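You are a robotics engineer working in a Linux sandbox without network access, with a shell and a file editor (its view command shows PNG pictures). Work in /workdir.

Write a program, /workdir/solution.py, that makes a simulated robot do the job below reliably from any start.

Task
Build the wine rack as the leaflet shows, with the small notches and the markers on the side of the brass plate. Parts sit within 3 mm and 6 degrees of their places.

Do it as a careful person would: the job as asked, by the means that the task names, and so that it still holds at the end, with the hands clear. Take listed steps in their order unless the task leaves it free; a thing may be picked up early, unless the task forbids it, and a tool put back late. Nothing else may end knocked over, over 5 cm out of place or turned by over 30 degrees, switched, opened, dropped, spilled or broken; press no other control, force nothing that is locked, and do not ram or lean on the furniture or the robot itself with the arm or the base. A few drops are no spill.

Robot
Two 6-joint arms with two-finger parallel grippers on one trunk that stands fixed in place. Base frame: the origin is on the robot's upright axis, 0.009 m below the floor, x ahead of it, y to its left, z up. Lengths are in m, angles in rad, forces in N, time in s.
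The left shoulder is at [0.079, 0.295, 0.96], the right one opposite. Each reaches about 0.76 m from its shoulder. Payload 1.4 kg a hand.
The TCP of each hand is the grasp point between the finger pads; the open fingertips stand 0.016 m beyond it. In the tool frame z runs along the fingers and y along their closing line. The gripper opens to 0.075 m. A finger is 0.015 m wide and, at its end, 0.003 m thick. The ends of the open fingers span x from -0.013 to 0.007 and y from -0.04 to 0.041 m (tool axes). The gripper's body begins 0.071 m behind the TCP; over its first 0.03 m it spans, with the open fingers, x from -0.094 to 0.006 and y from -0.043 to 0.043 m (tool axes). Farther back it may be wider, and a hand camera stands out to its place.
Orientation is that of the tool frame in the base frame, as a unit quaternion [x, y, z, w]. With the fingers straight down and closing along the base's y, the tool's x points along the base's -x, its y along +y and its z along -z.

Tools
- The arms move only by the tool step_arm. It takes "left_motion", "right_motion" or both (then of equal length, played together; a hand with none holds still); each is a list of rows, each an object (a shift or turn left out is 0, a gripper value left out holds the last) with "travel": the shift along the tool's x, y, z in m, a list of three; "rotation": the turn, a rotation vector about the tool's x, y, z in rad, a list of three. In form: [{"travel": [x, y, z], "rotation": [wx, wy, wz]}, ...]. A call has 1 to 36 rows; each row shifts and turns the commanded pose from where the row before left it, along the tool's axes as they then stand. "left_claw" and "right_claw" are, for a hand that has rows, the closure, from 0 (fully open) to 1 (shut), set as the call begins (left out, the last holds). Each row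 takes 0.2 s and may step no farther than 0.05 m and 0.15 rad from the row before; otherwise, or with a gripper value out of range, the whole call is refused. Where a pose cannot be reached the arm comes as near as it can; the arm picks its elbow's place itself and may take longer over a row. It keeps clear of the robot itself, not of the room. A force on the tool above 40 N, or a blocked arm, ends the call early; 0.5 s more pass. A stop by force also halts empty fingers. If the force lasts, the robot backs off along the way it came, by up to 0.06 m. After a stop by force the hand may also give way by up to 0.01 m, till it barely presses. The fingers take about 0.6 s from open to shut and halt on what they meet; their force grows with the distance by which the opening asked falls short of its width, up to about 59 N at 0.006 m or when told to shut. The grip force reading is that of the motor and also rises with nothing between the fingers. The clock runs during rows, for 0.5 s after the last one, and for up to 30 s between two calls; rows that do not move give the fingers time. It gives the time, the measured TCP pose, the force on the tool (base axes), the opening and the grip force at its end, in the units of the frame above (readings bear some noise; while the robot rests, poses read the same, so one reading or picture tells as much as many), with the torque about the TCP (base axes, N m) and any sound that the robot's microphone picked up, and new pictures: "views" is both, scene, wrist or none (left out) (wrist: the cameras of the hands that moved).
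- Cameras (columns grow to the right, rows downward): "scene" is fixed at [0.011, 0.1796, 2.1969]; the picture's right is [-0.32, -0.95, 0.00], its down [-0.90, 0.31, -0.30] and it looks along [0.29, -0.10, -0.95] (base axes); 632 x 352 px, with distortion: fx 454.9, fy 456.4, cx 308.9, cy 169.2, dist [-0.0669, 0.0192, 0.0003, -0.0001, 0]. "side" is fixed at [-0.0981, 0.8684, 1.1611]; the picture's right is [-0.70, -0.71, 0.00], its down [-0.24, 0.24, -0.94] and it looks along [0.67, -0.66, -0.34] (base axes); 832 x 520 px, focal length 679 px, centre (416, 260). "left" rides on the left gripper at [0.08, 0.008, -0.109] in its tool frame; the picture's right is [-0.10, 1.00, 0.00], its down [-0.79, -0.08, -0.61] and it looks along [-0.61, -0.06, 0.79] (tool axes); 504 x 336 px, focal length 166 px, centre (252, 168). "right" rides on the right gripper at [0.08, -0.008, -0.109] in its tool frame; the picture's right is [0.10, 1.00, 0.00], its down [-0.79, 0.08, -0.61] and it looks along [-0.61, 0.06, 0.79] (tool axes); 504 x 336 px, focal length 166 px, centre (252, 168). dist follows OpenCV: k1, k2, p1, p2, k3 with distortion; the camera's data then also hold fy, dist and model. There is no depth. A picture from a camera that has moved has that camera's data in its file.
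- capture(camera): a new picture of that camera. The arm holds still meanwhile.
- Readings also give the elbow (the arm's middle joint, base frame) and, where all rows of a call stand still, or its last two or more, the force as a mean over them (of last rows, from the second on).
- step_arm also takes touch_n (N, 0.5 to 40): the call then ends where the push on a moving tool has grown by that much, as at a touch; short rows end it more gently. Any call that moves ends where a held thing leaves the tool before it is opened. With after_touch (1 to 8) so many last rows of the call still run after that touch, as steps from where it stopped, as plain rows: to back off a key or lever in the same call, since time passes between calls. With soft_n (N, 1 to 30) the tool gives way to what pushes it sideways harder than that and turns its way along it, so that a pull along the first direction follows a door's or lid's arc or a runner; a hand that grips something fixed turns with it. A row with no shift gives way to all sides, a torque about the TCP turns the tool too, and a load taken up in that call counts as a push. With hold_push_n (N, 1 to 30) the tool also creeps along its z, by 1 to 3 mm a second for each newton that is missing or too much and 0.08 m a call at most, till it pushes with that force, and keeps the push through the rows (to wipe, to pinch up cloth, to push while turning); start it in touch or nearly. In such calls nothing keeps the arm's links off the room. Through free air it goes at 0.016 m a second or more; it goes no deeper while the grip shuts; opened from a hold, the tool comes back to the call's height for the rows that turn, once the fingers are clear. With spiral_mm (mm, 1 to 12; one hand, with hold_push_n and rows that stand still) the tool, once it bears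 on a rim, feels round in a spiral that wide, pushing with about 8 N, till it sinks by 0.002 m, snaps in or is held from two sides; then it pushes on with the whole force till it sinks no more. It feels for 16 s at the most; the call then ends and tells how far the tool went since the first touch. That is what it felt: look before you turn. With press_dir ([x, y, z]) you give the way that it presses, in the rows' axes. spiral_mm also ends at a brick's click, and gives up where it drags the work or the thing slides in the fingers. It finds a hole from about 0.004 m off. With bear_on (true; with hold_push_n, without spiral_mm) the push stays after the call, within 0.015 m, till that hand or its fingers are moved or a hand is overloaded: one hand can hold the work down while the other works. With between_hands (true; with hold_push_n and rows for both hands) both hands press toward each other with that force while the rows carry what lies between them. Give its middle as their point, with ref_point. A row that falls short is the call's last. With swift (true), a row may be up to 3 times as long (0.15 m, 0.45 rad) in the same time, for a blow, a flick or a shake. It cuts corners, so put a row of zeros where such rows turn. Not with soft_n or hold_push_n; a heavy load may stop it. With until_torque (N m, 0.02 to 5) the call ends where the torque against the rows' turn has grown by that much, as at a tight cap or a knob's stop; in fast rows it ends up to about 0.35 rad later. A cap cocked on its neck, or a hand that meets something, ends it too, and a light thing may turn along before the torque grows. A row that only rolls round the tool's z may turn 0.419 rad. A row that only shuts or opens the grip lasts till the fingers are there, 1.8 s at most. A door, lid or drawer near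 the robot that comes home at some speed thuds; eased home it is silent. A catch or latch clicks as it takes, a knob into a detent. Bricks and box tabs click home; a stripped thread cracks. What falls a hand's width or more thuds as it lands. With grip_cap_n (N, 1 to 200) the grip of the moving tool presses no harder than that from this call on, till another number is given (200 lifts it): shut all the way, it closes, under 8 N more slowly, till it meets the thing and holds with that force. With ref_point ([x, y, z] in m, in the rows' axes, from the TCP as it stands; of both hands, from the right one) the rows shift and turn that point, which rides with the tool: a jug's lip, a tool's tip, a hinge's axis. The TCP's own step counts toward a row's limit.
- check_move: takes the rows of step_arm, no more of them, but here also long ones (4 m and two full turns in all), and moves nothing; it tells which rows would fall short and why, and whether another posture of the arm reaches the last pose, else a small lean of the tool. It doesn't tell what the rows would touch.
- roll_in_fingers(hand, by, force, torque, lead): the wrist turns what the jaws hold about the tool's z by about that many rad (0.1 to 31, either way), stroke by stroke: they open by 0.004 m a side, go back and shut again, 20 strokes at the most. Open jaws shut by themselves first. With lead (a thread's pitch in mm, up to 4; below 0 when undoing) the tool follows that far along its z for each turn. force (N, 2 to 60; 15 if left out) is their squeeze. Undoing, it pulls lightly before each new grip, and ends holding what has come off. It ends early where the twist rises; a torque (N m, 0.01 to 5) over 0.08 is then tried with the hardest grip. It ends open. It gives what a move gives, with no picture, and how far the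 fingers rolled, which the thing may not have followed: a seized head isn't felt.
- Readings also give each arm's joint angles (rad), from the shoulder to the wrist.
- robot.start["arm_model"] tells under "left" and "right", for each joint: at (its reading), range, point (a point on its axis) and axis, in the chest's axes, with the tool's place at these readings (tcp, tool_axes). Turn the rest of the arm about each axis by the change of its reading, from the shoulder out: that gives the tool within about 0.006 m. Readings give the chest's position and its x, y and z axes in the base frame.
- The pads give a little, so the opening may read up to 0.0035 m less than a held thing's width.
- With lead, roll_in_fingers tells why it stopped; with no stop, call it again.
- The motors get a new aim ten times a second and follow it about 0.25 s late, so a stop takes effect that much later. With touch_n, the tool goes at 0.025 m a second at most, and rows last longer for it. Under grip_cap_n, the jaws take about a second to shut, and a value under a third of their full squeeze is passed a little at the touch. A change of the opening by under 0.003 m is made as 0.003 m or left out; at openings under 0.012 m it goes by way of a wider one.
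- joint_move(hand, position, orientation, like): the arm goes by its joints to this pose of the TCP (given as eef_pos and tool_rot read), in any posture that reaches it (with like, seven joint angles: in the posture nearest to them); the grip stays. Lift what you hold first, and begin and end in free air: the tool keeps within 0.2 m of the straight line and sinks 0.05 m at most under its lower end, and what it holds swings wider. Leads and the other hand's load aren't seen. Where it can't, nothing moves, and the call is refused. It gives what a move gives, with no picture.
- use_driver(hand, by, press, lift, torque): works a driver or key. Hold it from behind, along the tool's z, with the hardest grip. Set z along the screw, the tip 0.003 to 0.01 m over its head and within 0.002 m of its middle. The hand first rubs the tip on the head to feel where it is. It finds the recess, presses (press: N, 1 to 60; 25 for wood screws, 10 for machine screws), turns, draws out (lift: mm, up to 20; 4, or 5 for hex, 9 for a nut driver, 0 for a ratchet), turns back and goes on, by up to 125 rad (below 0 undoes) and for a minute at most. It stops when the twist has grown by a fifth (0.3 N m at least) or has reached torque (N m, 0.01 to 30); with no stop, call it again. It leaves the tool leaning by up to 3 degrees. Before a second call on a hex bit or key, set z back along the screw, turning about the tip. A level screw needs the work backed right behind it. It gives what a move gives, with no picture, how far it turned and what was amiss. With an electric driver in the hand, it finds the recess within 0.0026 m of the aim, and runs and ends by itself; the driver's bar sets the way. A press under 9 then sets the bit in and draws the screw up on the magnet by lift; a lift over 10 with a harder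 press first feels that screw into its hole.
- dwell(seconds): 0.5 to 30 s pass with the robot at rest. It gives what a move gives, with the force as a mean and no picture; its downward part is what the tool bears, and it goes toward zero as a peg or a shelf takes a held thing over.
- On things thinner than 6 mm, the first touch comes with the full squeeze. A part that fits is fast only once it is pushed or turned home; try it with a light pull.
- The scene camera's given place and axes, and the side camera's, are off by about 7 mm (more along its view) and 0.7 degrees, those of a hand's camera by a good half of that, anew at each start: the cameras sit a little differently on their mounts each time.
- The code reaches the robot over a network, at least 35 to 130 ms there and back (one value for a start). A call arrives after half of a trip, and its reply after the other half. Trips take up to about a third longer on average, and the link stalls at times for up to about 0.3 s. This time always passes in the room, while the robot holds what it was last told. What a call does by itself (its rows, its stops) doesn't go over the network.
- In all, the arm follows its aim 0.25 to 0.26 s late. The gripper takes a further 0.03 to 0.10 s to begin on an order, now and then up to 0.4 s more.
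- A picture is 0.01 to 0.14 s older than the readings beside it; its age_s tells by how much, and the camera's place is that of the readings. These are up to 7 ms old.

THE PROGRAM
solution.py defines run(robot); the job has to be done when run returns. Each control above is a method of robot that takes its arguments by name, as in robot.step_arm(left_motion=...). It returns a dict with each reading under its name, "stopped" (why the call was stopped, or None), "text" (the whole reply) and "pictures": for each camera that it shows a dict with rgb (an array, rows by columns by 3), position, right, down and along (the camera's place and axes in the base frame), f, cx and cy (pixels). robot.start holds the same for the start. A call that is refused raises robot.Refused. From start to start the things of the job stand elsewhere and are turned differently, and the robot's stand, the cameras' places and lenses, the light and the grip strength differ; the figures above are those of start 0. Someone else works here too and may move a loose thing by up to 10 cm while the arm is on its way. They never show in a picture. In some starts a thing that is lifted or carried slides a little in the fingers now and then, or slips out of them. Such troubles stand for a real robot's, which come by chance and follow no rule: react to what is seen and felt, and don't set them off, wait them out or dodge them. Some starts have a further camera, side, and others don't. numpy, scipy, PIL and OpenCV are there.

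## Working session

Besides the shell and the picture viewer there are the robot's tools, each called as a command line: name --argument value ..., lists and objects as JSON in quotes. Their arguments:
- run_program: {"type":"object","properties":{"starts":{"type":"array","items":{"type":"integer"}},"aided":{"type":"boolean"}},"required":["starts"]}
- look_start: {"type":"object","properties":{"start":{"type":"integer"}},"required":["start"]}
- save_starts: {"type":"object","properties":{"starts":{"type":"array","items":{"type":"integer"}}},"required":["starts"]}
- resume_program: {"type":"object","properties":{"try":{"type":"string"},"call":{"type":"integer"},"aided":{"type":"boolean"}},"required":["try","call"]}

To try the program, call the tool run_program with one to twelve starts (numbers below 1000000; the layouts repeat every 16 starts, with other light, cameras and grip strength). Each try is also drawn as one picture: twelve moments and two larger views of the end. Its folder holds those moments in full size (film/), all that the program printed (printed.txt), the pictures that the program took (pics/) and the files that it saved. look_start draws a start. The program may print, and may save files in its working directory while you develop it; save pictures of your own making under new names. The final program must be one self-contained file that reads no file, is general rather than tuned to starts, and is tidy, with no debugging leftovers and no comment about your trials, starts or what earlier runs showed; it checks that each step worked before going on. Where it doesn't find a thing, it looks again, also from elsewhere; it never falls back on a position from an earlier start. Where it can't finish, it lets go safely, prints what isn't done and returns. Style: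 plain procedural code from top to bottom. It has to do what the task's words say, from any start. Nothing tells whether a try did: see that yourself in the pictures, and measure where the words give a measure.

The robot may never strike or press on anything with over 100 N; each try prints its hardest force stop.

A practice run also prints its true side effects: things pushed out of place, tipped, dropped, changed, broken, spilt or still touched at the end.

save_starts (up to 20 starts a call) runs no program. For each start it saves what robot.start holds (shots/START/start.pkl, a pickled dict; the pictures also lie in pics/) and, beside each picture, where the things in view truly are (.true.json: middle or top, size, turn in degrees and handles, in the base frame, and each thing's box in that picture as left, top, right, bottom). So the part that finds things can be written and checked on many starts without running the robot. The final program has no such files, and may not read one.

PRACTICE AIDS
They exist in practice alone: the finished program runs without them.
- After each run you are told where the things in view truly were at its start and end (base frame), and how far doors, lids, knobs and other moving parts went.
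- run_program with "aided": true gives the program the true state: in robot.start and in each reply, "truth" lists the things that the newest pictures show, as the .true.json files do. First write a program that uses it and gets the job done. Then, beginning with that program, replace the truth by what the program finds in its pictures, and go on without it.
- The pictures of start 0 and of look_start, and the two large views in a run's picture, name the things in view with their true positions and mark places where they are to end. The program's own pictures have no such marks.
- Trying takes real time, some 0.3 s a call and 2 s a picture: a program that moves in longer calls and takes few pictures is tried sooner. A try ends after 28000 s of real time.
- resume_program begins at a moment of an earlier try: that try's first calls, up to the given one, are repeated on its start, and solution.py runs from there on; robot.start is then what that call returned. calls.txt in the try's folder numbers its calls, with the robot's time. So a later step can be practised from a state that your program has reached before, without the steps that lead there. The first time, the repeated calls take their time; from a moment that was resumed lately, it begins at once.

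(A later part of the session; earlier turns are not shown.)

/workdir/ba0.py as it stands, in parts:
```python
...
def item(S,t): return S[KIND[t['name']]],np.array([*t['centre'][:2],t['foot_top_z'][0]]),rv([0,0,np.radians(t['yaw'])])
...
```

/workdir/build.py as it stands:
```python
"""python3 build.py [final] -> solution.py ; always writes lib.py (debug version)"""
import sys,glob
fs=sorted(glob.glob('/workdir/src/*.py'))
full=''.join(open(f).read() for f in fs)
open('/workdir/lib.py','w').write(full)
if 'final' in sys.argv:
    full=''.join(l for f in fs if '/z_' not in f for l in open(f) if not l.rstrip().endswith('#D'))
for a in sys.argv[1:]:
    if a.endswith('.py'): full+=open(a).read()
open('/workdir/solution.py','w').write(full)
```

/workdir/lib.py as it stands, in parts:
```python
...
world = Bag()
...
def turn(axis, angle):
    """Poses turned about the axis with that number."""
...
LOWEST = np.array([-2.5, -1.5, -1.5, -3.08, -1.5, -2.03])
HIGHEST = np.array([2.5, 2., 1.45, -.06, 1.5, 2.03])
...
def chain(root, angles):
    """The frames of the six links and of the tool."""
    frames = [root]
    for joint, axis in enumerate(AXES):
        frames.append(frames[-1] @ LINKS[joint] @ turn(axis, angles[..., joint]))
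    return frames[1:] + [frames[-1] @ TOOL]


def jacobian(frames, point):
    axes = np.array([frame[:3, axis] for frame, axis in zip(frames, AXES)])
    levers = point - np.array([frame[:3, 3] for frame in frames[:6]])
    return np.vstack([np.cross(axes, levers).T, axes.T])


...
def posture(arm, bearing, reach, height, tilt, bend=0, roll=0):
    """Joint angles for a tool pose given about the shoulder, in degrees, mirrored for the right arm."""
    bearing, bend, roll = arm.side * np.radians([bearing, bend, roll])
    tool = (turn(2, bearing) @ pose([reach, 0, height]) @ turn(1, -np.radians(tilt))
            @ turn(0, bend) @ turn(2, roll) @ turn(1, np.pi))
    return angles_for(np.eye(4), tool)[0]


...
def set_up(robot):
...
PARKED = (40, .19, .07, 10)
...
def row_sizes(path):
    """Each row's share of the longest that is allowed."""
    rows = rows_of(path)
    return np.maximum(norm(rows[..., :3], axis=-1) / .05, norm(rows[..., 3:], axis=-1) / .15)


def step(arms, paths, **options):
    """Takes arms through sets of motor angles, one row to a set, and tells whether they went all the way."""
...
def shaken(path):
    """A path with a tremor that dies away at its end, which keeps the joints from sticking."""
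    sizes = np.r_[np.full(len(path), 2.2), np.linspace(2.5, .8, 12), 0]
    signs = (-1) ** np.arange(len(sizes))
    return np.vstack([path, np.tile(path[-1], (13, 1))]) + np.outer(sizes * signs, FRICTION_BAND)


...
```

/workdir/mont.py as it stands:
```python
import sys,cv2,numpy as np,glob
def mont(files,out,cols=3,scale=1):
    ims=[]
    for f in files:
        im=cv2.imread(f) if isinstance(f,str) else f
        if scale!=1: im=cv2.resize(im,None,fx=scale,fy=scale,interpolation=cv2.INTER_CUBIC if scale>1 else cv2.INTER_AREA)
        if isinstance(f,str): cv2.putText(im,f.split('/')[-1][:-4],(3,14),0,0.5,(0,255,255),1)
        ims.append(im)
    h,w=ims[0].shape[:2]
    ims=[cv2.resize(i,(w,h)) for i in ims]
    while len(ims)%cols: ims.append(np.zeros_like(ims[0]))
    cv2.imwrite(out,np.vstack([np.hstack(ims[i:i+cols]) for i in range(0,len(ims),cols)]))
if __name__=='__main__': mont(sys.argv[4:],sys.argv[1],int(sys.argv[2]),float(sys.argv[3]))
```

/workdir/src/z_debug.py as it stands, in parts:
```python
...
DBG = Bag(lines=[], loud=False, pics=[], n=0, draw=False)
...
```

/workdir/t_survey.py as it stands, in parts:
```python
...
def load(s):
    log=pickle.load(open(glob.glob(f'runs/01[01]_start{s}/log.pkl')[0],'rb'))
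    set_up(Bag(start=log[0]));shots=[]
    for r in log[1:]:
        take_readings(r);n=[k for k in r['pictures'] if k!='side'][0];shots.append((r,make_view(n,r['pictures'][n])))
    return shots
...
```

```bash
cd /workdir; grep -v "detect\|^\[4[0-9]\]   doubt" runs/013_start16/log.txt | cut -c1-170
```

```text
[36] rails [-0.1502 -0.1157 -0.1116  0.1466  0.1669  0.1732]
[36] rails [-0.1526 -0.1196 -0.1189  0.1527  0.1752  0.1789]
[36] rails [-0.1537 -0.1145 -0.1127  0.1509  0.1685  0.1735]
[36] site [ 0.5568  0.1443  0.7282  0.0004 -0.0008 -1.4096] [ 0.39    0.125   0.7282  0.      0.     -1.4096] 3.949 [0.8 0.8 0.7 0.5 0.6 0.5 0.7 0.5 0.6 0.7 0.5 0.6 0.6 0
[36] STATE real 61s cpu 18s
[36] MOVE post14 left table 4.295 [0.35   0.47   0.7282]
[42]    settle 1.6 [-0.  0.  0.  5.  4.  2.]
[45]    settle 1.2 [ 1.  3.  1. -1.  0. -2.]
[46] grip post14 0.0224
[49]    held post14 s35 m0.88 t0.89 [10.5 -0.  37.5] [-0.278 -0.001 -0.96 ]
[52]    held post14 s33 m0.82 t0.74 [10.5 -0.  37.4] [-0.277 -0.002 -0.961]
[53]    settle 2 [-5.  3. -5.  6. -7.  4.]
[54]    settle 1.8 [-1.  2.  3. -2. -2.  1.]
[57] down 0.3902
[61] STATE real 127s cpu 20s
[61] MOVE red18 left table 5.121 [0.25   0.6    0.7288]
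[66]    settle 2.5 [ 5.  1.  4. -1.  1. -6.]
[67]    settle 2.4 [ 3.  2.  5. -3.  4.  2.]
[68]    settle 1.1 [ 3. -3.  0.  1.  1.  1.]
[71]    settle 1.3 [-2. -1. -4.  3.  4.  4.]
[72] grip red18 0.0299
[75]    held red18 s17 m0.80 t0.52 [-0.2 -0.2 21.7] [ 0.004 -0.    -1.   ]
[79]    held red18 s17 m0.92 t0.19 [ 0.3 -0.1 21.1] [ 0.015  0.    -1.   ]
[80]    settle 3.5 [-8.  5.  1.  1.  0.  0.]
[81]    settle 3.2 [-4.  4.  4. -0. -0.  5.]
[82]    settle 1.4 [ 1.  3. -3. -3. -2.  1.]
[85] down 1.074
[89] STATE real 225s cpu 22s
[89] MOVE gree19 left table 5.01 [0.28  0.39  0.729]
[94]    settle 2.6 [ 4. -6.  6.  1.  4. -2.]
[95]    settle 1.5 [-0.  8. -2. -2.  6. -2.]
[98]    settle 2.2 [ 1. -4. -2. -1.  2.  0.]
[99]    settle 1.2 [-3.  3. -5.  4.  1.  4.]
[100] grip gree19 0.0299
[103]    held gree19 s18 m0.80 t0.35 [ 8.2  0.  19.2] [-0.399 -0.001 -0.917]
[106]    held gree19 s18 m0.90 t0.73 [ 8.3  0.  19.1] [-0.393 -0.001 -0.92 ]
[107]    settle 2.6 [-5.  3.  5. -1. -0.  2.]
[108]    settle 0.3 [ 3. -0.  1. -3. -3. -4.]
[111] down 0.414
[115] STATE real 288s cpu 24s
[115] MOVE blue20 left table 5.311 [0.44   0.52   0.7293]
[119]   doubt 0 ['blue20 o-6 s43 m0.41 t0.99']
[119]   doubt 1 ['blue20 o-1 s43 m0.41 t0.98']
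[119]   doubt 2 ['blue20 o-0 s43 m0.41 t0.98']
[119] STATE real 295s cpu 25s
[119] MOVE blue20 left table 5.28 [ 0.38   -0.14    0.7291]
[123]   doubt 0 ['blue20 o-7 s45 m0.39 t0.97']
[123]   doubt 1 ['blue20 o-1 s45 m0.40 t0.96']
[123]   doubt 2 ['blue20 o-0 s45 m0.40 t0.97']
[123] STATE real 298s cpu 26s
[123] MOVE blue20 left table 5.349 [0.43   0.53   0.7292]
[128]    settle 2.7 [ 2. -7. -5.  8.  4. -3.]
[129]    settle 1.7 [-1.  4.  0.  2.  4.  2.]
[132]    settle 1.9 [ 3. -5.  1.  2.  2. -3.]
[133] grip blue20 0.0299
[136]    held blue20 s20 m0.64 t0.83 [ 7.3 -0.1 22.1] [-0.279 -0.001 -0.96 ]
[139]    held blue20 s19 m0.95 t0.68 [ 7.3 -0.1 21.9] [-0.282 -0.001 -0.959]
[140]    settle 1.9 [-3.  3. -3. -1. -7. -0.]
[143] down -0.2887
[147] STATE real 358s cpu 27s
[147] SLIDE [(0, np.int64(12), np.float64(22.426368026118265)), (2, np.int64(12), np.float64(27.696951290488094))]
[152]    settle 2.4 [ 2.  0.  6. -0.  2.  1.]
[153]    settle 2.3 [-1.  6.  3. -3.  0.  4.]
[154]    settle 1.3 [-0.  6. -3.  3. -1. -2.]
[157]    settle 3.5 [ -0. -10.  -1.  -2.  -0.  -1.]
[158]    settle 0.5 [ 1.  3. -4.  5. -1.  0.]
[159] grip base0 0.0112
[164]    settle 1 [ 2. -1. -3.  9. -2. -0.]
[167]    settle 3.1 [ -1. -14.   2.   2.   3.  -1.]
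[168]    settle 1.1 [  0.   6.   4. -14.  -1.   3.]
[169] grip base0 0.0112
[171] lag [array([  6.,  -5., -13., -64.,  33.,   3.]), array([  2.,   4.,  -6., -12., -10.,   3.])]
[182] slid [ 0.0069  0.0099  0.0006  0.0029  0.0001 -0.0727]
[182] STATE real 456s cpu 30s
[182] STATE real 456s cpu 30s
[182] MOVE bott6 left slot 1.202 [0.4804 0.1269 0.7511]
[188]    settle 2.3 [-4.  1.  5. -3. -4.  2.]
[189]    settle 1.4 [-2.  3.  3. -3.  2.  1.]
[192]    settle 2.5 [  2. -11.   1.   3.  -1.  -3.]
[193]    settle 2.4 [ 2.  6.  2. -3.  1. -2.]
[194]    settle 0.7 [ 1.  3. -4.  3. -1.  2.]
[195] grip bott6 0.0238
[198]    held bott6 s81 m0.87 t0.91 [11.9  0.1 25.3] [-0.403 -0.001 -0.915]
[201]   doubt 0 ['post15 o-3 s34 m0.22 t0.31']
[201]   doubt 1 ['post15 o2 s20 m0.31 t0.35']
[201]   doubt 2 ['post15 o-0 s18 m0.33 t0.44']
[201]    held bott6 s71 m0.89 t0.90 [12.1  0.  25. ] [-0.405 -0.001 -0.915]
[202]    settle 5.6 [ 6. -1.  5.  3. 14. -5.]
[203]    settle 1.5 [-1.  5. -4.  5.  5.  2.]
[204]    settle 2.5 [-0.  6.  3. -4.  2. -2.]
[205]    settle 3.3 [-2.  4.  5. -2. -3. -1.]
[206]    settle 2.4 [-2.  7. -3.  3. -3. -1.]
[207]    settle 1.9 [-1.  3.  6. -6. -2. -1.]
[209]   doubt 0 ['post15 o2 s25 m0.15 t0.21']
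[209]   doubt 1 ['post15 o-0 s18 m0.33 t0.43']
[209]   doubt 2 ['post15 o-0 s17 m0.37 t0.43']
[209]    held bott6 s71 m0.89 t0.91 [11.9 -0.  24.9] [-0.403 -0.002 -0.915]
[210]    settle 1 [ 0.  1. -3.  4. -5. -1.]
[211]    settle 0.7 [-0.  0. -3.  2.  1. -1.]
[213]   doubt 0 ['post15 o-0 s28 m0.17 t0.20']
[213]   doubt 1 ['post15 o0 s19 m0.31 t0.40']
[213]   doubt 2 ['post15 o-0 s22 m0.35 t0.46']
[213]    held bott6 s70 m0.90 t0.91 [11.9 -0.  24.9] [-0.403 -0.002 -0.915]
[213] above [ 0.0482 -0.0963 18.436  -0.7801 -0.5468 -1.0032]
[214] eased [ -1.5265  -2.6305  13.1199 -12.9672   6.144    5.2958]
[216] nudged [ -1.5708  -4.147   13.5832 -14.0954   4.5261   7.9335]
[217]    settle 2.1 [-0.  8. -5.  3.  6. -0.]
[218]    settle 1.2 [-0. -7.  5. -3.  3.  4.]
[220]   doubt 0 ['post15 o-2 s30 m0.23 t0.20']
[220]   doubt 1 ['post15 o0 s21 m0.39 t0.43']
[220]   doubt 2 ['post15 o-0 s21 m0.36 t0.55']
[220]    held bott6 s71 m0.90 t0.90 [11.9 -0.  24.9] [-0.403 -0.002 -0.915]
[221]    settle 2.7 [ 0. -5. -4.  3. -1. -3.]
[222]    settle 1.8 [-0. -5.  0.  0. -2.  2.]
[223]    settle 1 [ 1. -4.  7. -5. -2.  2.]
[225]   doubt 0 ['post15 o2 s29 m0.20 t0.20']
[225]   doubt 1 ['post15 o1 s18 m0.31 t0.36']
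[225]   doubt 2 ['post15 o-0 s21 m0.37 t0.40']
[225]    held bott6 s71 m0.90 t0.90 [11.9 -0.  24.9] [-0.403 -0.002 -0.915]
[225] above [-0.2499  0.7532 18.4736 -0.3148  2.0814  0.1062]
[226] eased [-0.2653 -0.3125  6.3491 -0.3257  1.1419 -0.8498]
[230]   doubt 0 ['post15 o-2 s22 m0.24 t0.34']
[230]   doubt 1 ['post15 o4 s23 m0.38 t0.61']
[230]   doubt 2 ['post15 o0 s22 m0.40 t0.60']
[230]    held bott6 s68 m0.88 t0.90 [11.9 -0.  24.8] [-0.404 -0.002 -0.915]
[230] pressed 4 [ 0.1401  0.0731  0.3232  2.3214 -0.5     0.2304]
[234]   doubt 0 ['post15 o0 s14 m0.36 t0.27']
[234] MOUNTED bott6 [ 0.1297  0.0674 -0.0806  0.5843  0.3144 -0.3436] 0.8952
[234] STATE real 604s cpu 35s
```

View /workdir/runs/013_start16/film.png

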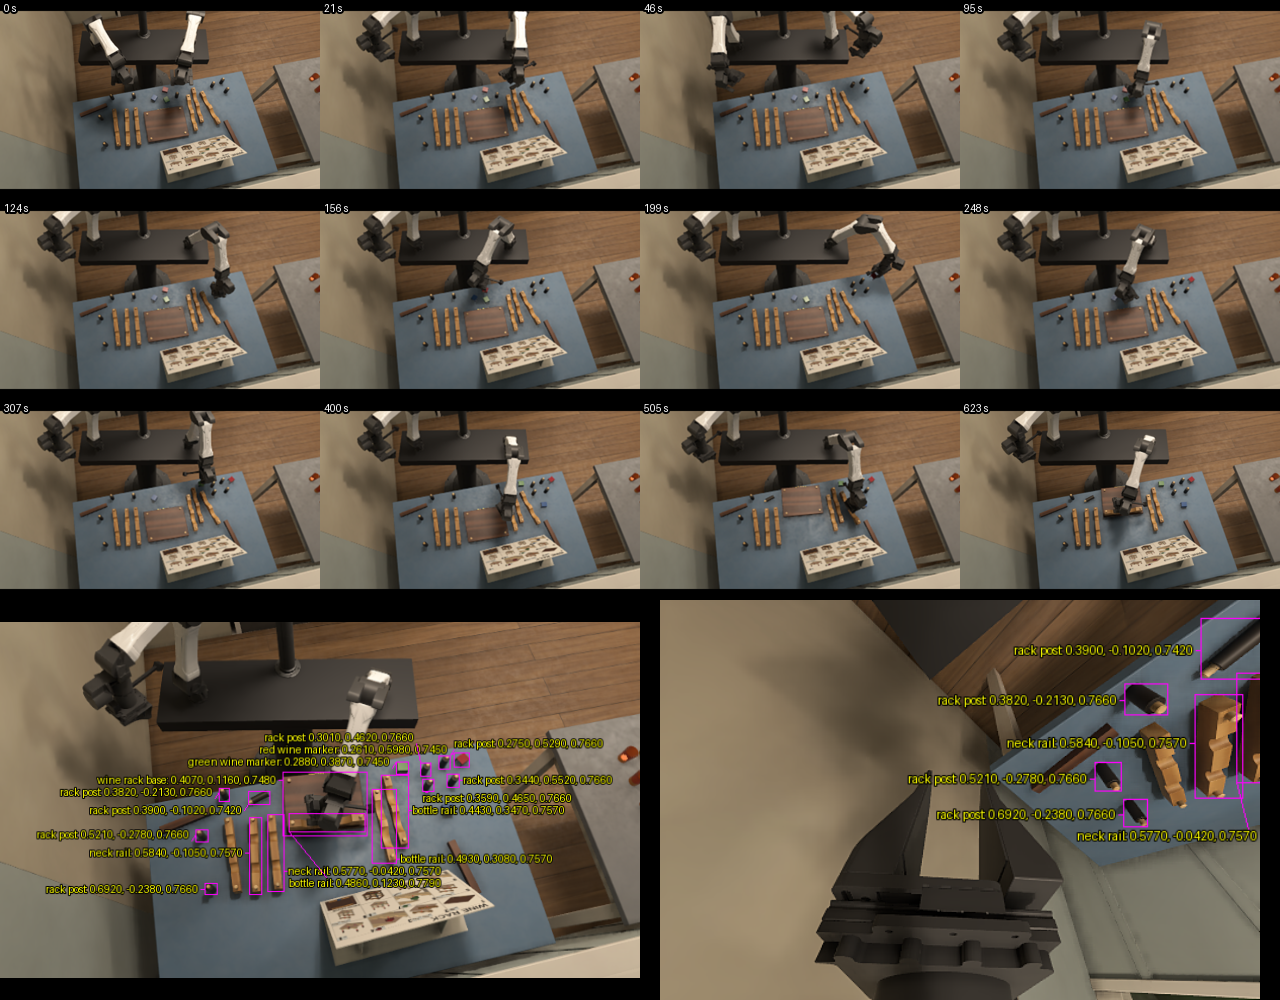

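```bash
cd /workdir && ls runs/013_start16/*.jpg | tr '\n' ' ' | sed 's/runs.013_start16.look//g'; python3 mont.py v/a.png 2 .7 runs/013_start16/look0{166,182,119,213}.jpg
cat > exp_id.py <<'EOF'


def run(robot):
    set_up(robot)
    rng=np.random.default_rng(int(abs(robot.start['left_eef_pos'][0])*1e4));L=[]
    B=np.array([.005,.022,-.017,-.013,.011,-.012])
    for arm in world.arms: step([arm],[np.linspace(arm.command,posture(arm,*PARKED),15)])
    for arm in world.arms:
        for p in range(9):
            while True:
                q=posture(arm,rng.uniform(-10,25),rng.uniform(.25,.42),rng.uniform(-.07,.06),rng.uniform(-5,30),rng.uniform(-20,20),rng.uniform(-80,80))
                if (q>LOWEST+.25).all() and (q<HIGHEST-.25).all():break
            step([arm],[shaken(np.linspace(arm.command,q,14))])
            for t in range(12):
                goal=q+rng.normal(size=6)*rng.choice([.004,.02])*[.5,1,1,1,1,1];d=goal-arm.command
                while True:
                    n=rng.integers(1,7);m=rng.choice([0,4,6,8,12]);a0=rng.uniform(1.5,[5,3.5,3.5,5,5,5]);a2=rng.uniform(.8,2,6);c=rng.uniform(0,1,6)*(rng.random()<.5)
                    A=np.vstack([np.tile(a0,(n,1)),np.linspace(a0,a2,m),np.zeros(6)]);s=rng.choice([-1,1])*(-1)**np.arange(len(A))
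                    P=np.vstack([np.linspace(arm.command,goal,n+1)[1:]+c*np.sign(d)*abs(B),np.tile(goal,(m+1,1))])+A*s[:,None]*B
                    if row_sizes(np.vstack([arm.command,P])).max()<.98:break
                q0,c0=arm.angles,arm.command
                ok=step([arm],[P]);L.append(dict(arm=arm.name,p=p,q0=q0,c0=c0,P=P,q=arm.angles,n=n,m=m,a0=a0,a2=a2,c=c,s=s[-2],ok=ok))
        step([arm],[np.linspace(arm.command,posture(arm,*PARKED),15)])
    pickle.dump(L,open('id.pkl','wb'));print(sum(not l['ok'] for l in L),_time.time()-DBG.stamp,_time.ctime(DBG.stamp))
EOF
python3 build.py exp_id.py
```

```text
0041.jpg 0044.jpg 0049.jpg 0052.jpg 0061.jpg 0065.jpg 0070.jpg 0075.jpg 0079.jpg 0089.jpg 0093.jpg 0097.jpg 0103.jpg 0106.jpg 0115.jpg 0119.jpg 0123.jpg 0127.jpg 0131.jpg 0136.jpg 0139.jpg 0147.jpg 0151.jpg 0156.jpg 0163.jpg 0166.jpg 0178.jpg 0182.jpg 0187.jpg 0191.jpg 0198.jpg 0201.jpg 0209.jpg 0213.jpg 0220.jpg 0225.jpg 0230.jpg 0234.jpg 
```

View /workdir/v/a.png

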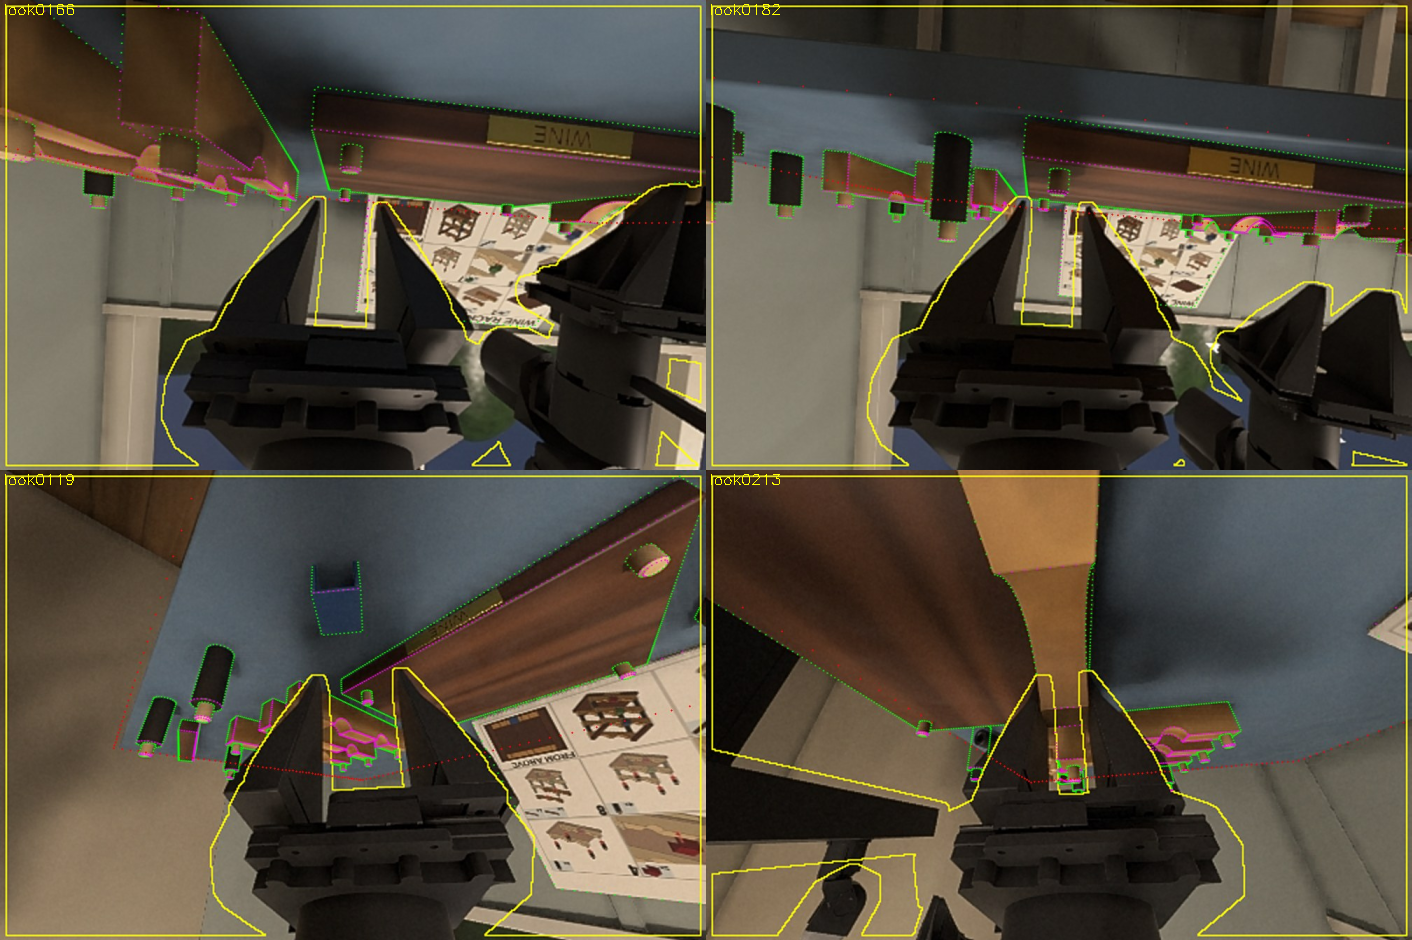

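run_program --starts '[16,17,18,19,20,21]' --aided true

```text
start 16: the program ran to its end; ended at 693 s after 239 calls; force stops 0; side effects: none; picture: runs/014_start16/film.png
truly, at the start (base frame, m): wine rack base middle [0.563, 0.139, 0.748], turned -81.0 degrees; bottle rail middle [0.493, 0.308, 0.757], turned 9.0 degrees; neck rail middle [0.577, -0.042, 0.757], turned 6.0 degrees; red wine marker middle [0.33, 0.141, 0.745], turned -107.0 degrees; rack post middle [0.374, 0.216, 0.766], turned -124.0 degrees; rack post middle [0.275, 0.529, 0.766], turned 115.0 degrees; rack post middle [0.344, 0.552, 0.766], turned -137.0 degrees; rack post middle [0.301, 0.462, 0.766], turned 34.0 degrees; bottle rail middle [0.443, 0.347, 0.757], turned 10.0 degrees; neck rail middle [0.584, -0.105, 0.757], turned 4.0 degrees; green wine marker middle [0.401, 0.146, 0.745], turned -153.0 degrees; rack post middle [0.375, -0.069, 0.766], turned -14.0 degrees; rack post middle [0.521, -0.278, 0.766], turned -45.0 degrees; rack post middle [0.382, -0.213, 0.766], turned 139.0 degrees; rack post middle [0.692, -0.238, 0.766], turned -66.0 degrees; bottle rail middle [0.462, 0.429, 0.757], turned 24.0 degrees
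truly, at the end (base frame, m): wine rack base middle [0.563, 0.139, 0.748], turned -81.0 degrees; bottle rail middle [0.493, 0.308, 0.757], turned 9.0 degrees; neck rail middle [0.577, -0.042, 0.757], turned 6.0 degrees; red wine marker middle [0.33, 0.141, 0.745], turned -107.0 degrees; rack post middle [0.374, 0.216, 0.766], turned -124.0 degrees; rack post middle [0.275, 0.529, 0.766], turned 115.0 degrees; rack post middle [0.344, 0.552, 0.766], turned -137.0 degrees; rack post middle [0.301, 0.462, 0.766], turned 34.0 degrees; bottle rail middle [0.443, 0.347, 0.757], turned 10.0 degrees; neck rail middle [0.584, -0.105, 0.757], turned 4.0 degrees; green wine marker middle [0.401, 0.146, 0.745], turned -153.0 degrees; rack post middle [0.375, -0.069, 0.766], turned -14.0 degrees; rack post middle [0.521, -0.278, 0.766], turned -45.0 degrees; rack post middle [0.382, -0.213, 0.766], turned 139.0 degrees; rack post middle [0.692, -0.238, 0.766], turned -66.0 degrees; bottle rail middle [0.462, 0.429, 0.757], turned 24.0 degrees
0 549.8279929161072 Mon Jan  4 00:12:40 2027

start 17: the program ran to its end; ended at 724 s after 242 calls; force stops 0; side effects: none; picture: runs/014_start17/film.png
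truly, at the start (base frame, m): wine rack base middle [0.582, 0.066, 0.754], turned -76.0 degrees; bottle rail middle [0.471, 0.229, 0.763], turned -166.0 degrees; neck rail middle [0.582, -0.142, 0.763], turned 5.0 degrees; red wine marker middle [0.397, -0.179, 0.751], turned 97.0 degrees; rack post middle [0.256, 0.404, 0.772], turned 91.0 degrees; rack post middle [0.322, 0.427, 0.772], turned 180.0 degrees; rack post middle [0.445, 0.01, 0.772], turned -123.0 degrees; rack post middle [0.4, -0.037, 0.772], turned 161.0 degrees; bottle rail middle [0.51, 0.3, 0.763], turned 3.0 degrees; neck rail middle [0.584, -0.22, 0.763], turned 10.0 degrees; green wine marker middle [0.34, -0.038, 0.751], turned 44.0 degrees; rack post middle [0.443, -0.086, 0.772], turned 60.0 degrees; rack post middle [0.418, -0.393, 0.772], turned 137.0 degrees; rack post middle [0.519, -0.362, 0.772], turned 175.0 degrees; rack post middle [0.38, -0.245, 0.772], turned 37.0 degrees; bottle rail middle [0.493, 0.359, 0.763], turned 9.0 degrees
truly, at the end (base frame, m): wine rack base middle [0.582, 0.066, 0.754], turned -76.0 degrees; bottle rail middle [0.471, 0.229, 0.763], turned -166.0 degrees; neck rail middle [0.582, -0.142, 0.763], turned 5.0 degrees; red wine marker middle [0.397, -0.179, 0.751], turned 97.0 degrees; rack post middle [0.256, 0.404, 0.772], turned 91.0 degrees; rack post middle [0.322, 0.427, 0.772], turned 180.0 degrees; rack post middle [0.445, 0.01, 0.772], turned -123.0 degrees; rack post middle [0.4, -0.037, 0.772], turned 161.0 degrees; bottle rail middle [0.51, 0.3, 0.763], turned 3.0 degrees; neck rail middle [0.584, -0.22, 0.763], turned 10.0 degrees; green wine marker middle [0.34, -0.038, 0.751], turned 44.0 degrees; rack post middle [0.443, -0.086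, 0.772], turned 60.0 degrees; rack post middle [0.418, -0.393, 0.772], turned 137.0 degrees; rack post middle [0.519, -0.362, 0.772], turned 175.0 degrees; rack post middle [0.38, -0.245, 0.772], turned 37.0 degrees; bottle rail middle [0.493, 0.359, 0.763], turned 9.0 degrees
0 572.3528633117676 Mon Jan  4 00:12:42 2027

start 18: the program ran to its end; ended at 706 s after 241 calls; force stops 0; side effects: none; picture: runs/014_start18/film.png
truly, at the start (base frame, m): wine rack base middle [0.583, 0.103, 0.759], turned -89.0 degrees; bottle rail middle [0.585, 0.306, 0.768], turned -2.0 degrees; neck rail middle [0.667, -0.116, 0.768], turned -2.0 degrees; red wine marker middle [0.378, 0.177, 0.755], turned 90.0 degrees; rack post middle [0.399, 0.097, 0.777], turned -96.0 degrees; rack post middle [0.448, 0.555, 0.777], turned -73.0 degrees; rack post middle [0.367, 0.46, 0.777], turned 20.0 degrees; rack post middle [0.44, 0.166, 0.777], turned -175.0 degrees; bottle rail middle [0.47, 0.364, 0.768], turned 3.0 degrees; neck rail middle [0.594, -0.17, 0.768], turned -1.0 degrees; green wine marker middle [0.417, 0.283, 0.755], turned 72.0 degrees; rack post middle [0.432, -0.073, 0.777], turned 123.0 degrees; rack post middle [0.663, -0.393, 0.777], turned 56.0 degrees; rack post middle [0.378, -0.36, 0.777], turned 173.0 degrees; rack post middle [0.428, -0.144, 0.777], turned -109.0 degrees; bottle rail middle [0.616, 0.421, 0.768], turned 4.0 degrees
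truly, at the end (base frame, m): wine rack base middle [0.583, 0.103, 0.759], turned -89.0 degrees; bottle rail middle [0.585, 0.306, 0.768], turned -2.0 degrees; neck rail middle [0.667, -0.116, 0.768], turned -2.0 degrees; red wine marker middle [0.378, 0.177, 0.755], turned 90.0 degrees; rack post middle [0.399, 0.097, 0.777], turned -96.0 degrees; rack post middle [0.448, 0.555, 0.777], turned -73.0 degrees; rack post middle [0.367, 0.46, 0.777], turned 20.0 degrees; rack post middle [0.44, 0.166, 0.777], turned -175.0 degrees; bottle rail middle [0.47, 0.364, 0.768], turned 3.0 degrees; neck rail middle [0.594, -0.17, 0.768], turned -1.0 degrees; green wine marker middle [0.417, 0.283, 0.755], turned 72.0 degrees; rack post middle [0.432, -0.073, 0.777], turned 123.0 degrees; rack post middle [0.663, -0.393, 0.777], turned 56.0 degrees; rack post middle [0.378, -0.36, 0.777], turned 173.0 degrees; rack post middle [0.428, -0.144, 0.777], turned -109.0 degrees; bottle rail middle [0.616, 0.421, 0.768], turned 4.0 degrees
0 561.1332266330719 Mon Jan  4 00:12:40 2027

start 19: the program ran to its end; ended at 674 s after 240 calls; force stops 0; side effects: none; picture: runs/014_start19/film.png
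truly, at the start (base frame, m): wine rack base middle [0.521, 0.021, 0.76], turned -84.0 degrees; bottle rail middle [0.485, 0.209, 0.769], turned -1.0 degrees; neck rail middle [0.53, -0.146, 0.769], turned 2.0 degrees; red wine marker middle [0.324, 0.164, 0.756], turned -44.0 degrees; rack post middle [0.442, 0.333, 0.778], turned 21.0 degrees; rack post middle [0.284, 0.346, 0.778], turned 92.0 degrees; rack post middle [0.413, 0.538, 0.778], turned 48.0 degrees; rack post middle [0.37, 0.378, 0.778], turned 140.0 degrees; bottle rail middle [0.475, 0.281, 0.769], turned 0.0 degrees; neck rail middle [0.447, -0.217, 0.769], turned 9.0 degrees; green wine marker middle [0.364, -0.032, 0.756], turned 55.0 degrees; rack post middle [0.322, -0.31, 0.778], turned 125.0 degrees; rack post middle [0.299, 0.101, 0.778], turned 67.0 degrees; rack post middle [0.313, -0.086, 0.778], turned 97.0 degrees; rack post middle [0.314, -0.41, 0.778], turned 124.0 degrees; bottle rail middle [0.591, 0.388, 0.769], turned 12.0 degrees
truly, at the end (base frame, m): wine rack base middle [0.521, 0.021, 0.76], turned -84.0 degrees; bottle rail middle [0.485, 0.209, 0.769], turned -1.0 degrees; neck rail middle [0.53, -0.146, 0.769], turned 2.0 degrees; red wine marker middle [0.324, 0.164, 0.756], turned -44.0 degrees; rack post middle [0.442, 0.333, 0.778], turned 21.0 degrees; rack post middle [0.284, 0.346, 0.778], turned 92.0 degrees; rack post middle [0.413, 0.538, 0.778], turned 48.0 degrees; rack post middle [0.37, 0.378, 0.778], turned 140.0 degrees; bottle rail middle [0.475, 0.281, 0.769], turned 0.0 degrees; neck rail middle [0.447, -0.217, 0.769], turned 9.0 degrees; green wine marker middle [0.364, -0.032, 0.756], turned 55.0 degrees; rack post middle [0.322, -0.31,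 0.778], turned 125.0 degrees; rack post middle [0.299, 0.101, 0.778], turned 67.0 degrees; rack post middle [0.313, -0.086, 0.778], turned 97.0 degrees; rack post middle [0.314, -0.41, 0.778], turned 124.0 degrees; bottle rail middle [0.591, 0.388, 0.769], turned 12.0 degrees
0 534.6968631744385 Mon Jan  4 00:13:05 2027

start 20: the program ran to its end; ended at 696 s after 240 calls; force stops 0; side effects: none; picture: runs/014_start20/film.png
truly, at the start (base frame, m): wine rack base middle [0.617, -0.156, 0.751], turned -99.0 degrees; bottle rail middle [0.611, 0.04, 0.76], turned -24.0 degrees; neck rail middle [0.562, -0.322, 0.76], turned -14.0 degrees; red wine marker middle [0.425, 0.114, 0.747], turned 176.0 degrees; rack post middle [0.551, 0.23, 0.769], turned 80.0 degrees; rack post middle [0.402, 0.066, 0.769], turned 89.0 degrees; rack post middle [0.446, -0.015, 0.769], turned -139.0 degrees; rack post middle [0.448, 0.209, 0.769], turned 84.0 degrees; bottle rail middle [0.627, 0.119, 0.76], turned -12.0 degrees; neck rail middle [0.525, -0.375, 0.76], turned -21.0 degrees; green wine marker middle [0.325, -0.333, 0.747], turned 126.0 degrees; rack post middle [0.385, -0.245, 0.769], turned 35.0 degrees; rack post middle [0.45, -0.121, 0.769], turned 41.0 degrees; rack post middle [0.294, -0.453, 0.769], turned 93.0 degrees; rack post middle [0.47, -0.181, 0.769], turned -6.0 degrees; bottle rail middle [0.786, 0.132, 0.76], turned 165.0 degrees
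truly, at the end (base frame, m): wine rack base middle [0.617, -0.156, 0.751], turned -99.0 degrees; bottle rail middle [0.611, 0.04, 0.76], turned -24.0 degrees; neck rail middle [0.562, -0.322, 0.76], turned -14.0 degrees; red wine marker middle [0.425, 0.114, 0.747], turned 176.0 degrees; rack post middle [0.551, 0.23, 0.769], turned 80.0 degrees; rack post middle [0.402, 0.066, 0.769], turned 89.0 degrees; rack post middle [0.446, -0.015, 0.769], turned -139.0 degrees; rack post middle [0.448, 0.209, 0.769], turned 84.0 degrees; bottle rail middle [0.627, 0.119, 0.76], turned -12.0 degrees; neck rail middle [0.525, -0.375, 0.76], turned -21.0 degrees; green wine marker middle [0.325, -0.333, 0.747], turned 126.0 degrees; rack post middle [0.385, -0.245, 0.769], turned 35.0 degrees; rack post middle [0.45, -0.121, 0.769], turned 41.0 degrees; rack post middle [0.294, -0.453, 0.769], turned 93.0 degrees; rack post middle [0.47, -0.181, 0.769], turned -6.0 degrees; bottle rail middle [0.786, 0.132, 0.76], turned 165.0 degrees
0 551.778840303421 Mon Jan  4 00:12:37 2027

start 21: the program ran to its end; ended at 681 s after 240 calls; force stops 0; side effects: none; picture: runs/014_start21/film.png
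truly, at the start (base frame, m): wine rack base middle [0.477, -0.022, 0.748], turned -98.0 degrees; bottle rail middle [0.495, 0.174, 0.757], turned -10.0 degrees; neck rail middle [0.428, -0.205, 0.757], turned -6.0 degrees; red wine marker middle [0.335, 0.342, 0.745], turned 116.0 degrees; rack post middle [0.291, -0.102, 0.766], turned 179.0 degrees; rack post middle [0.478, 0.408, 0.766], turned 141.0 degrees; rack post middle [0.414, 0.365, 0.766], turned 129.0 degrees; rack post middle [0.292, 0.261, 0.766], turned 94.0 degrees; bottle rail middle [0.617, 0.209, 0.757], turned 168.0 degrees; neck rail middle [0.418, -0.275, 0.757], turned -6.0 degrees; green wine marker middle [0.296, 0.045, 0.745], turned -82.0 degrees; rack post middle [0.23, -0.111, 0.766], turned -20.0 degrees; rack post middle [0.349, 0.092, 0.766], turned -172.0 degrees; rack post middle [0.419, -0.376, 0.766], turned 15.0 degrees; rack post middle [0.202, -0.331, 0.766], turned 151.0 degrees; bottle rail middle [0.581, 0.298, 0.757], turned -18.0 degrees
truly, at the end (base frame, m): wine rack base middle [0.477, -0.022, 0.748], turned -98.0 degrees; bottle rail middle [0.495, 0.174, 0.757], turned -10.0 degrees; neck rail middle [0.428, -0.205, 0.757], turned -6.0 degrees; red wine marker middle [0.335, 0.342, 0.745], turned 116.0 degrees; rack post middle [0.291, -0.102, 0.766], turned 179.0 degrees; rack post middle [0.478, 0.408, 0.766], turned 141.0 degrees; rack post middle [0.414, 0.365, 0.766], turned 129.0 degrees; rack post middle [0.292, 0.261, 0.766], turned 94.0 degrees; bottle rail middle [0.617, 0.209, 0.757], turned 168.0 degrees; neck rail middle [0.418, -0.275, 0.757], turned -6.0 degrees; green wine marker middle [0.296, 0.045, 0.745], turned -82.0 degrees; rack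 post middle [0.23, -0.111, 0.766], turned -20.0 degrees; rack post middle [0.349, 0.092, 0.766], turned -172.0 degrees; rack post middle [0.419, -0.376, 0.766], turned 15.0 degrees; rack post middle [0.202, -0.331, 0.766], turned 151.0 degrees; bottle rail middle [0.581, 0.298, 0.757], turned -18.0 degrees
0 548.5490956306458 Mon Jan  4 00:13:04 2027
```

```bash
cd /workdir && cat > t_id.py <<'EOF'
from lib import *
import glob
L=[]
for i,f in enumerate(sorted(glob.glob('runs/014_*/id.pkl'))):
    for l in pickle.load(open(f,'rb')): l['g']=(i,l['arm'],l['p']);L.append(l)
A=lambda k:np.array([l[k] for l in L])
goal=np.array([l['P'][-1] for l in L]);E=(A('q')-goal)*1000;E0=(A('q0')-goal)*1000;m,n,a0,a2,c,s=map(A,'m n a0 a2 c s'.split())
G=np.arange(len(L))//12;B=np.array([5,22,-17,-13,11,-12])
bias=np.array([E[(G==g)&(m>=4)].mean(0) for g in range(G.max()+1)])
if __name__=='__main__':
  print('bias by arm',bias.reshape(12,9,6).mean(1).round(0),bias.reshape(12,9,6).std(1).mean(0).round(1))
  R=E-bias[G];R0=E0-bias[G]
  for j in range(6):
    print('J',j+1)
    qs=np.percentile(a0[:,j],[0,25,50,75,100])
    for lo,hi in zip(qs,qs[1:]):
        o=f' a0 {lo:.1f}-{hi:.1f}'
        for ms in([0],[4,6],[8,12]):
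          for l2,h2 in ([(0,9)] if ms==[0] else [(0,1.4),(1.4,9)]):
            k=np.isin(m,ms)&(a0[:,j]>=lo)&(a0[:,j]<=hi)&(a2[:,j]>l2)&(a2[:,j]<h2);M=np.c_[np.clip(R0[k,j],-15,15),s[k]*np.sign(B[j])];w=np.linalg.lstsq(M,R[k,j],rcond=None)[0]
            o+=f' | sd{R[k,j].std():4.1f} lag{w[0]:5.2f} s{w[1]:5.1f} r{(R[k,j]-M@w).std():3.1f}'
        print(o)
EOF
python3 t_id.py
```

```text
bias by arm [[ 3.  3.  3. -0. -2. -1.]
 [ 2.  4. -0.  3. -1. -2.]
 [ 4.  5.  1. -0.  0. -4.]
 [-1. -2. 11. -3.  2.  0.]
 [-1.  7. -0. -0.  2.  1.]
 [-3.  4.  3.  1.  1.  2.]
 [ 0.  5.  3. -1. -0. -0.]
 [-0.  3.  5. -2.  2. -0.]
 [ 3.  7. -4.  2. -3. -3.]
 [ 0.  2.  2.  2. -1. -2.]
 [ 5.  9. -1.  1. -3. -6.]
 [ 0.  4.  7. -8.  0. -1.]] [1.7 2.8 3.  2.2 1.6 1.8]
J 1
 a0 1.5-2.1 | sd 3.4 lag 0.32 s  0.6 r2.2 | sd 2.7 lag 0.23 s -0.5 r2.0 | sd 2.0 lag 0.12 s -0.1 r1.8 | sd 2.3 lag 0.18 s  0.1 r1.9 | sd 2.3 lag 0.22 s  0.1 r1.6
 a0 2.1-2.8 | sd 3.5 lag 0.29 s  0.7 r2.5 | sd 2.3 lag 0.21 s -0.4 r1.5 | sd 2.5 lag 0.17 s  0.1 r2.1 | sd 1.8 lag 0.12 s -0.4 r1.4 | sd 2.2 lag 0.16 s  0.0 r1.8
 a0 2.8-3.7 | sd 3.5 lag 0.23 s  1.5 r2.5 | sd 2.2 lag 0.12 s  0.0 r2.0 | sd 2.0 lag 0.13 s  0.1 r1.7 | sd 1.9 lag 0.08 s -0.3 r1.8 | sd 1.7 lag 0.07 s  0.1 r1.6
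 a0 3.7-5.0 | sd 4.3 lag 0.12 s  2.7 r3.2 | sd 2.3 lag 0.15 s  0.4 r2.0 | sd 2.1 lag 0.10 s -0.3 r2.0 | sd 1.7 lag 0.00 s -0.1 r1.7 | sd 1.7 lag 0.06 s -0.0 r1.7
J 2
 a0 1.5-1.9 | sd 9.3 lag 0.12 s  6.3 r6.6 | sd 4.4 lag 0.09 s  0.9 r4.2 | sd 4.4 lag 0.12 s  1.6 r4.0 | sd 4.4 lag 0.13 s  0.6 r4.1 | sd 4.4 lag 0.08 s  2.0 r3.8
 a0 1.9-2.3 | sd11.0 lag 0.03 s  8.0 r7.6 | sd 4.5 lag 0.07 s -0.2 r4.4 | sd 4.8 lag 0.02 s  2.7 r4.0 | sd 3.8 lag 0.07 s -0.0 r3.7 | sd 5.6 lag-0.04 s  3.5 r4.4
 a0 2.3-2.8 | sd14.4 lag-0.13 s 12.5 r7.0 | sd 3.5 lag-0.07 s -0.4 r3.4 | sd 4.3 lag-0.02 s  2.2 r3.7 | sd 3.0 lag 0.06 s  0.1 r2.9 | sd 5.0 lag-0.10 s  2.0 r4.5
 a0 2.8-3.5 | sd18.6 lag-0.06 s 17.6 r5.8 | sd 3.2 lag-0.04 s  0.3 r3.1 | sd 4.6 lag-0.06 s  2.0 r4.2 | sd 3.2 lag-0.02 s  0.6 r3.1 | sd 4.2 lag-0.04 s  2.6 r3.3
J 3
 a0 1.5-1.8 | sd10.4 lag 0.00 s  6.0 r8.3 | sd 4.1 lag 0.09 s  0.2 r4.0 | sd 4.7 lag 0.04 s  3.0 r3.5 | sd 4.6 lag 0.02 s  1.1 r4.4 | sd 5.4 lag-0.06 s  2.2 r4.9
 a0 1.8-2.2 | sd 9.8 lag 0.07 s  7.0 r6.7 | sd 4.0 lag-0.06 s  0.3 r3.9 | sd 4.8 lag 0.03 s  2.2 r4.3 | sd 4.0 lag 0.10 s  0.9 r3.7 | sd 4.0 lag-0.02 s  0.7 r3.9
 a0 2.2-2.6 | sd11.4 lag 0.00 s  9.8 r5.8 | sd 4.3 lag-0.07 s -0.4 r4.2 | sd 4.7 lag-0.05 s  1.3 r4.6 | sd 4.0 lag 0.03 s -0.1 r4.0 | sd 3.9 lag 0.07 s  1.1 r3.7
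 a0 2.6-3.5 | sd14.1 lag-0.09 s 13.1 r6.0 | sd 4.2 lag-0.04 s  0.1 r4.2 | sd 5.1 lag 0.05 s  2.0 r4.6 | sd 4.1 lag 0.04 s  0.4 r4.1 | sd 4.6 lag-0.00 s  1.8 r4.2
J 4
 a0 1.5-1.8 | sd 6.8 lag 0.36 s  2.2 r4.8 | sd 4.0 lag 0.25 s  0.4 r3.1 | sd 3.5 lag 0.09 s  1.1 r3.2 | sd 2.8 lag 0.12 s  0.3 r2.4 | sd 3.3 lag 0.08 s  1.7 r2.8
 a0 1.8-2.3 | sd 7.5 lag 0.37 s  4.2 r4.6 | sd 3.5 lag 0.10 s -0.4 r3.3 | sd 3.2 lag 0.06 s  0.9 r2.9 | sd 2.7 lag 0.06 s  0.9 r2.5 | sd 3.2 lag 0.04 s  1.4 r2.8
 a0 2.3-3.0 | sd 8.2 lag 0.22 s  6.5 r4.5 | sd 3.7 lag 0.15 s  0.2 r3.3 | sd 3.7 lag 0.05 s  1.5 r3.3 | sd 2.8 lag 0.05 s  0.5 r2.7 | sd 2.5 lag-0.02 s  0.8 r2.3
 a0 3.0-5.0 | sd12.5 lag 0.11 s 11.3 r5.3 | sd 3.5 lag 0.02 s -0.2 r3.5 | sd 2.6 lag 0.05 s  0.2 r2.5 | sd 2.7 lag 0.03 s  0.8 r2.6 | sd 2.9 lag 0.03 s  0.5 r2.9
J 5
 a0 1.5-2.1 | sd 6.4 lag 0.44 s  2.4 r3.4 | sd 4.2 lag 0.31 s  0.5 r2.3 | sd 3.4 lag 0.22 s  1.3 r2.2 | sd 3.0 lag 0.24 s  0.1 r1.8 | sd 2.8 lag 0.19 s  0.9 r1.7
 a0 2.1-2.9 | sd 5.2 lag 0.26 s  3.4 r3.6 | sd 2.7 lag 0.21 s  0.0 r1.8 | sd 2.9 lag 0.19 s  0.8 r1.8 | sd 2.5 lag 0.14 s  0.4 r1.9 | sd 2.2 lag 0.11 s  0.2 r1.7
 a0 2.9-3.7 | sd 8.3 lag 0.33 s  6.1 r3.6 | sd 1.9 lag 0.09 s  0.1 r1.6 | sd 1.7 lag 0.03 s  0.3 r1.7 | sd 1.7 lag 0.06 s  0.1 r1.5 | sd 1.7 lag 0.04 s  0.7 r1.4
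 a0 3.7-5.0 | sd10.5 lag 0.19 s  9.2 r4.1 | sd 1.9 lag 0.08 s  0.0 r1.7 | sd 1.7 lag 0.04 s  0.3 r1.6 | sd 1.2 lag 0.03 s  0.0 r1.2 | sd 1.6 lag 0.03 s  0.3 r1.5
J 6
 a0 1.5-2.4 | sd 6.7 lag 0.39 s  2.7 r4.1 | sd 2.9 lag 0.14 s  0.1 r2.3 | sd 2.7 lag 0.06 s  1.2 r2.4 | sd 2.5 lag 0.11 s -0.1 r2.2 | sd 2.1 lag 0.07 s  1.0 r1.7
 a0 2.4-3.1 | sd 7.2 lag 0.20 s  5.8 r4.1 | sd 2.9 lag 0.04 s -0.0 r2.9 | sd 2.3 lag 0.03 s  0.9 r2.2 | sd 2.5 lag 0.05 s -0.0 r2.4 | sd 2.5 lag 0.04 s  1.3 r2.1
 a0 3.1-4.0 | sd 8.6 lag 0.15 s  7.3 r4.1 | sd 2.5 lag-0.03 s -0.6 r2.4 | sd 2.8 lag 0.00 s  0.9 r2.6 | sd 2.2 lag 0.04 s  0.2 r2.1 | sd 2.7 lag 0.04 s  1.3 r2.3
 a0 4.0-5.0 | sd11.2 lag 0.09 s 10.3 r4.0 | sd 2.8 lag-0.00 s  0.0 r2.8 | sd 2.2 lag-0.00 s  0.6 r2.1 | sd 2.4 lag-0.02 s -0.1 r2.4 | sd 2.1 lag 0.01 s  0.8 r1.9
```

```bash
cd /workdir && cat > t_id2.py <<'EOF'
from t_id import *
R=E-bias[G];k=m>=4
print(np.corrcoef(R[k].T).round(2))
T=[]
for g,r in zip(goal,R):
    f=chain(np.eye(4),g);T.append(turn(2,-g[0])[:3,:3]@(jacobian(f,f[6][:3,3]-.03*Z)@r)[:3])
T=np.array(T);print('tip',T[k].std(0))
# variogram of residual against joint distance
for j in range(6):
    D=[]
    for g in range(G.max()+1):
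        i=np.flatnonzero((G==g)&k&(a0[:,j]>2.2))
        D+=[(abs(goal[a,j]-goal[b,j])*1000,(E[a,j]-E[b,j])**2/2,b-a) for a in i for b in i if a<b]
    D=np.array(D);e=[0,2,4,7,10,14,20,30,45,90];print(j+1,[round(D[(D[:,0]>=a)&(D[:,0]<b),1].mean()**.5,1).item() for a,b in zip(e,e[1:])],[round(D[D[:,2]==d,1].mean()**.5,1).item() for d in(1,2,3,5,8)])
for j in (1,2,3): print(np.histogram(R[k&(a0[:,j]>2.2)&(a2[:,j]<1.4),j],np.arange(-13,14,2))[0],[R[k&(G//9==a),j].std().round(1).item() for a in range(12)])
EOF
python3 t_id2.py 2>/dev/null
python3 - <<'EOF'
import pickle,numpy as np
f=open('/workdir/runs/013_start16/calls.pkl','rb');C=[]
while 1:
    try:C.append(pickle.load(f))
    except EOFError:break
t=[(c[0],c[4]['time_s']) for c in C if 'time_s' in c[4]]
print([(b[0],round(b[1]-a[1],1)) for a,b in zip(t,t[1:]) if 182<b[0]<216])
EOF
```

```text
[[ 1.   -0.05  0.01  0.04 -0.15 -0.51]
 [-0.05  1.   -0.34 -0.05  0.04 -0.06]
 [ 0.01 -0.34  1.   -0.32 -0.06  0.05]
 [ 0.04 -0.05 -0.32  1.   -0.06  0.04]
 [-0.15  0.04 -0.06 -0.06  1.    0.14]
 [-0.51 -0.06  0.05  0.04  0.14  1.  ]]
tip [1.271  0.8324 1.42  ]
1 [2.0, 2.0, 2.2, 2.3, 2.2, 2.5, 2.3, 2.5, nan] [1.9, 2.2, 2.1, 2.2, 2.3]
2 [4.2, 4.1, 4.7, 4.1, 4.7, 4.5, 4.6, 4.4, 4.6] [4.4, 4.1, 4.5, 4.3, 4.5]
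3 [5.0, 4.6, 5.1, 4.7, 4.6, 4.7, 4.9, 4.5, 4.7] [4.9, 5.0, 3.9, 4.5, 5.6]
4 [3.5, 3.2, 2.8, 2.9, 3.1, 3.3, 3.4, 3.6, 3.3] [3.3, 3.5, 2.7, 3.1, 3.3]
5 [1.7, 1.8, 1.8, 1.8, 1.9, 2.1, 2.4, 2.5, 2.5] [2.1, 2.0, 2.1, 1.9, 2.1]
6 [2.6, 2.7, 2.7, 2.8, 2.5, 2.8, 2.6, 2.5, 2.9] [2.4, 2.5, 2.7, 2.8, 2.9]
[ 0  2  6 13 30 54 74 48 23 11  3  1  0] [4.1, 4.3, 5.6, 4.4, 4.0, 4.7, 3.7, 3.6, 3.8, 4.2, 4.0, 4.3]
[ 2  2  5 14 18 30 45 37 30 13  5  3  1] [4.5, 5.5, 4.4, 4.5, 5.3, 4.2, 3.3, 4.0, 3.0, 2.8, 5.3, 5.5]
[ 0  1  5  7 25 53 60 64 25  8  4  1  0] [3.7, 3.5, 3.3, 3.4, 3.1, 3.4, 3.1, 3.3, 2.3, 2.1, 3.9, 2.9]
[(183, 7.2), (184, 1.3), (185, 3.2), (186, 1.1), (188, 5.3), (189, 3.5), (190, 1.1), (192, 5.3), (193, 3.4), (194, 3.4), (195, 1.4), (196, 6.8), (197, 1.1), (199, 7.3), (200, 1.1), (202, 5.1), (203, 3.6), (204, 3.4), (205, 3.4), (206, 3.3), (207, 3.4), (208, 1.1), (210, 3.9), (211, 3.4), (212, 1.1), (214, 6.0), (215, 4.9)]
```

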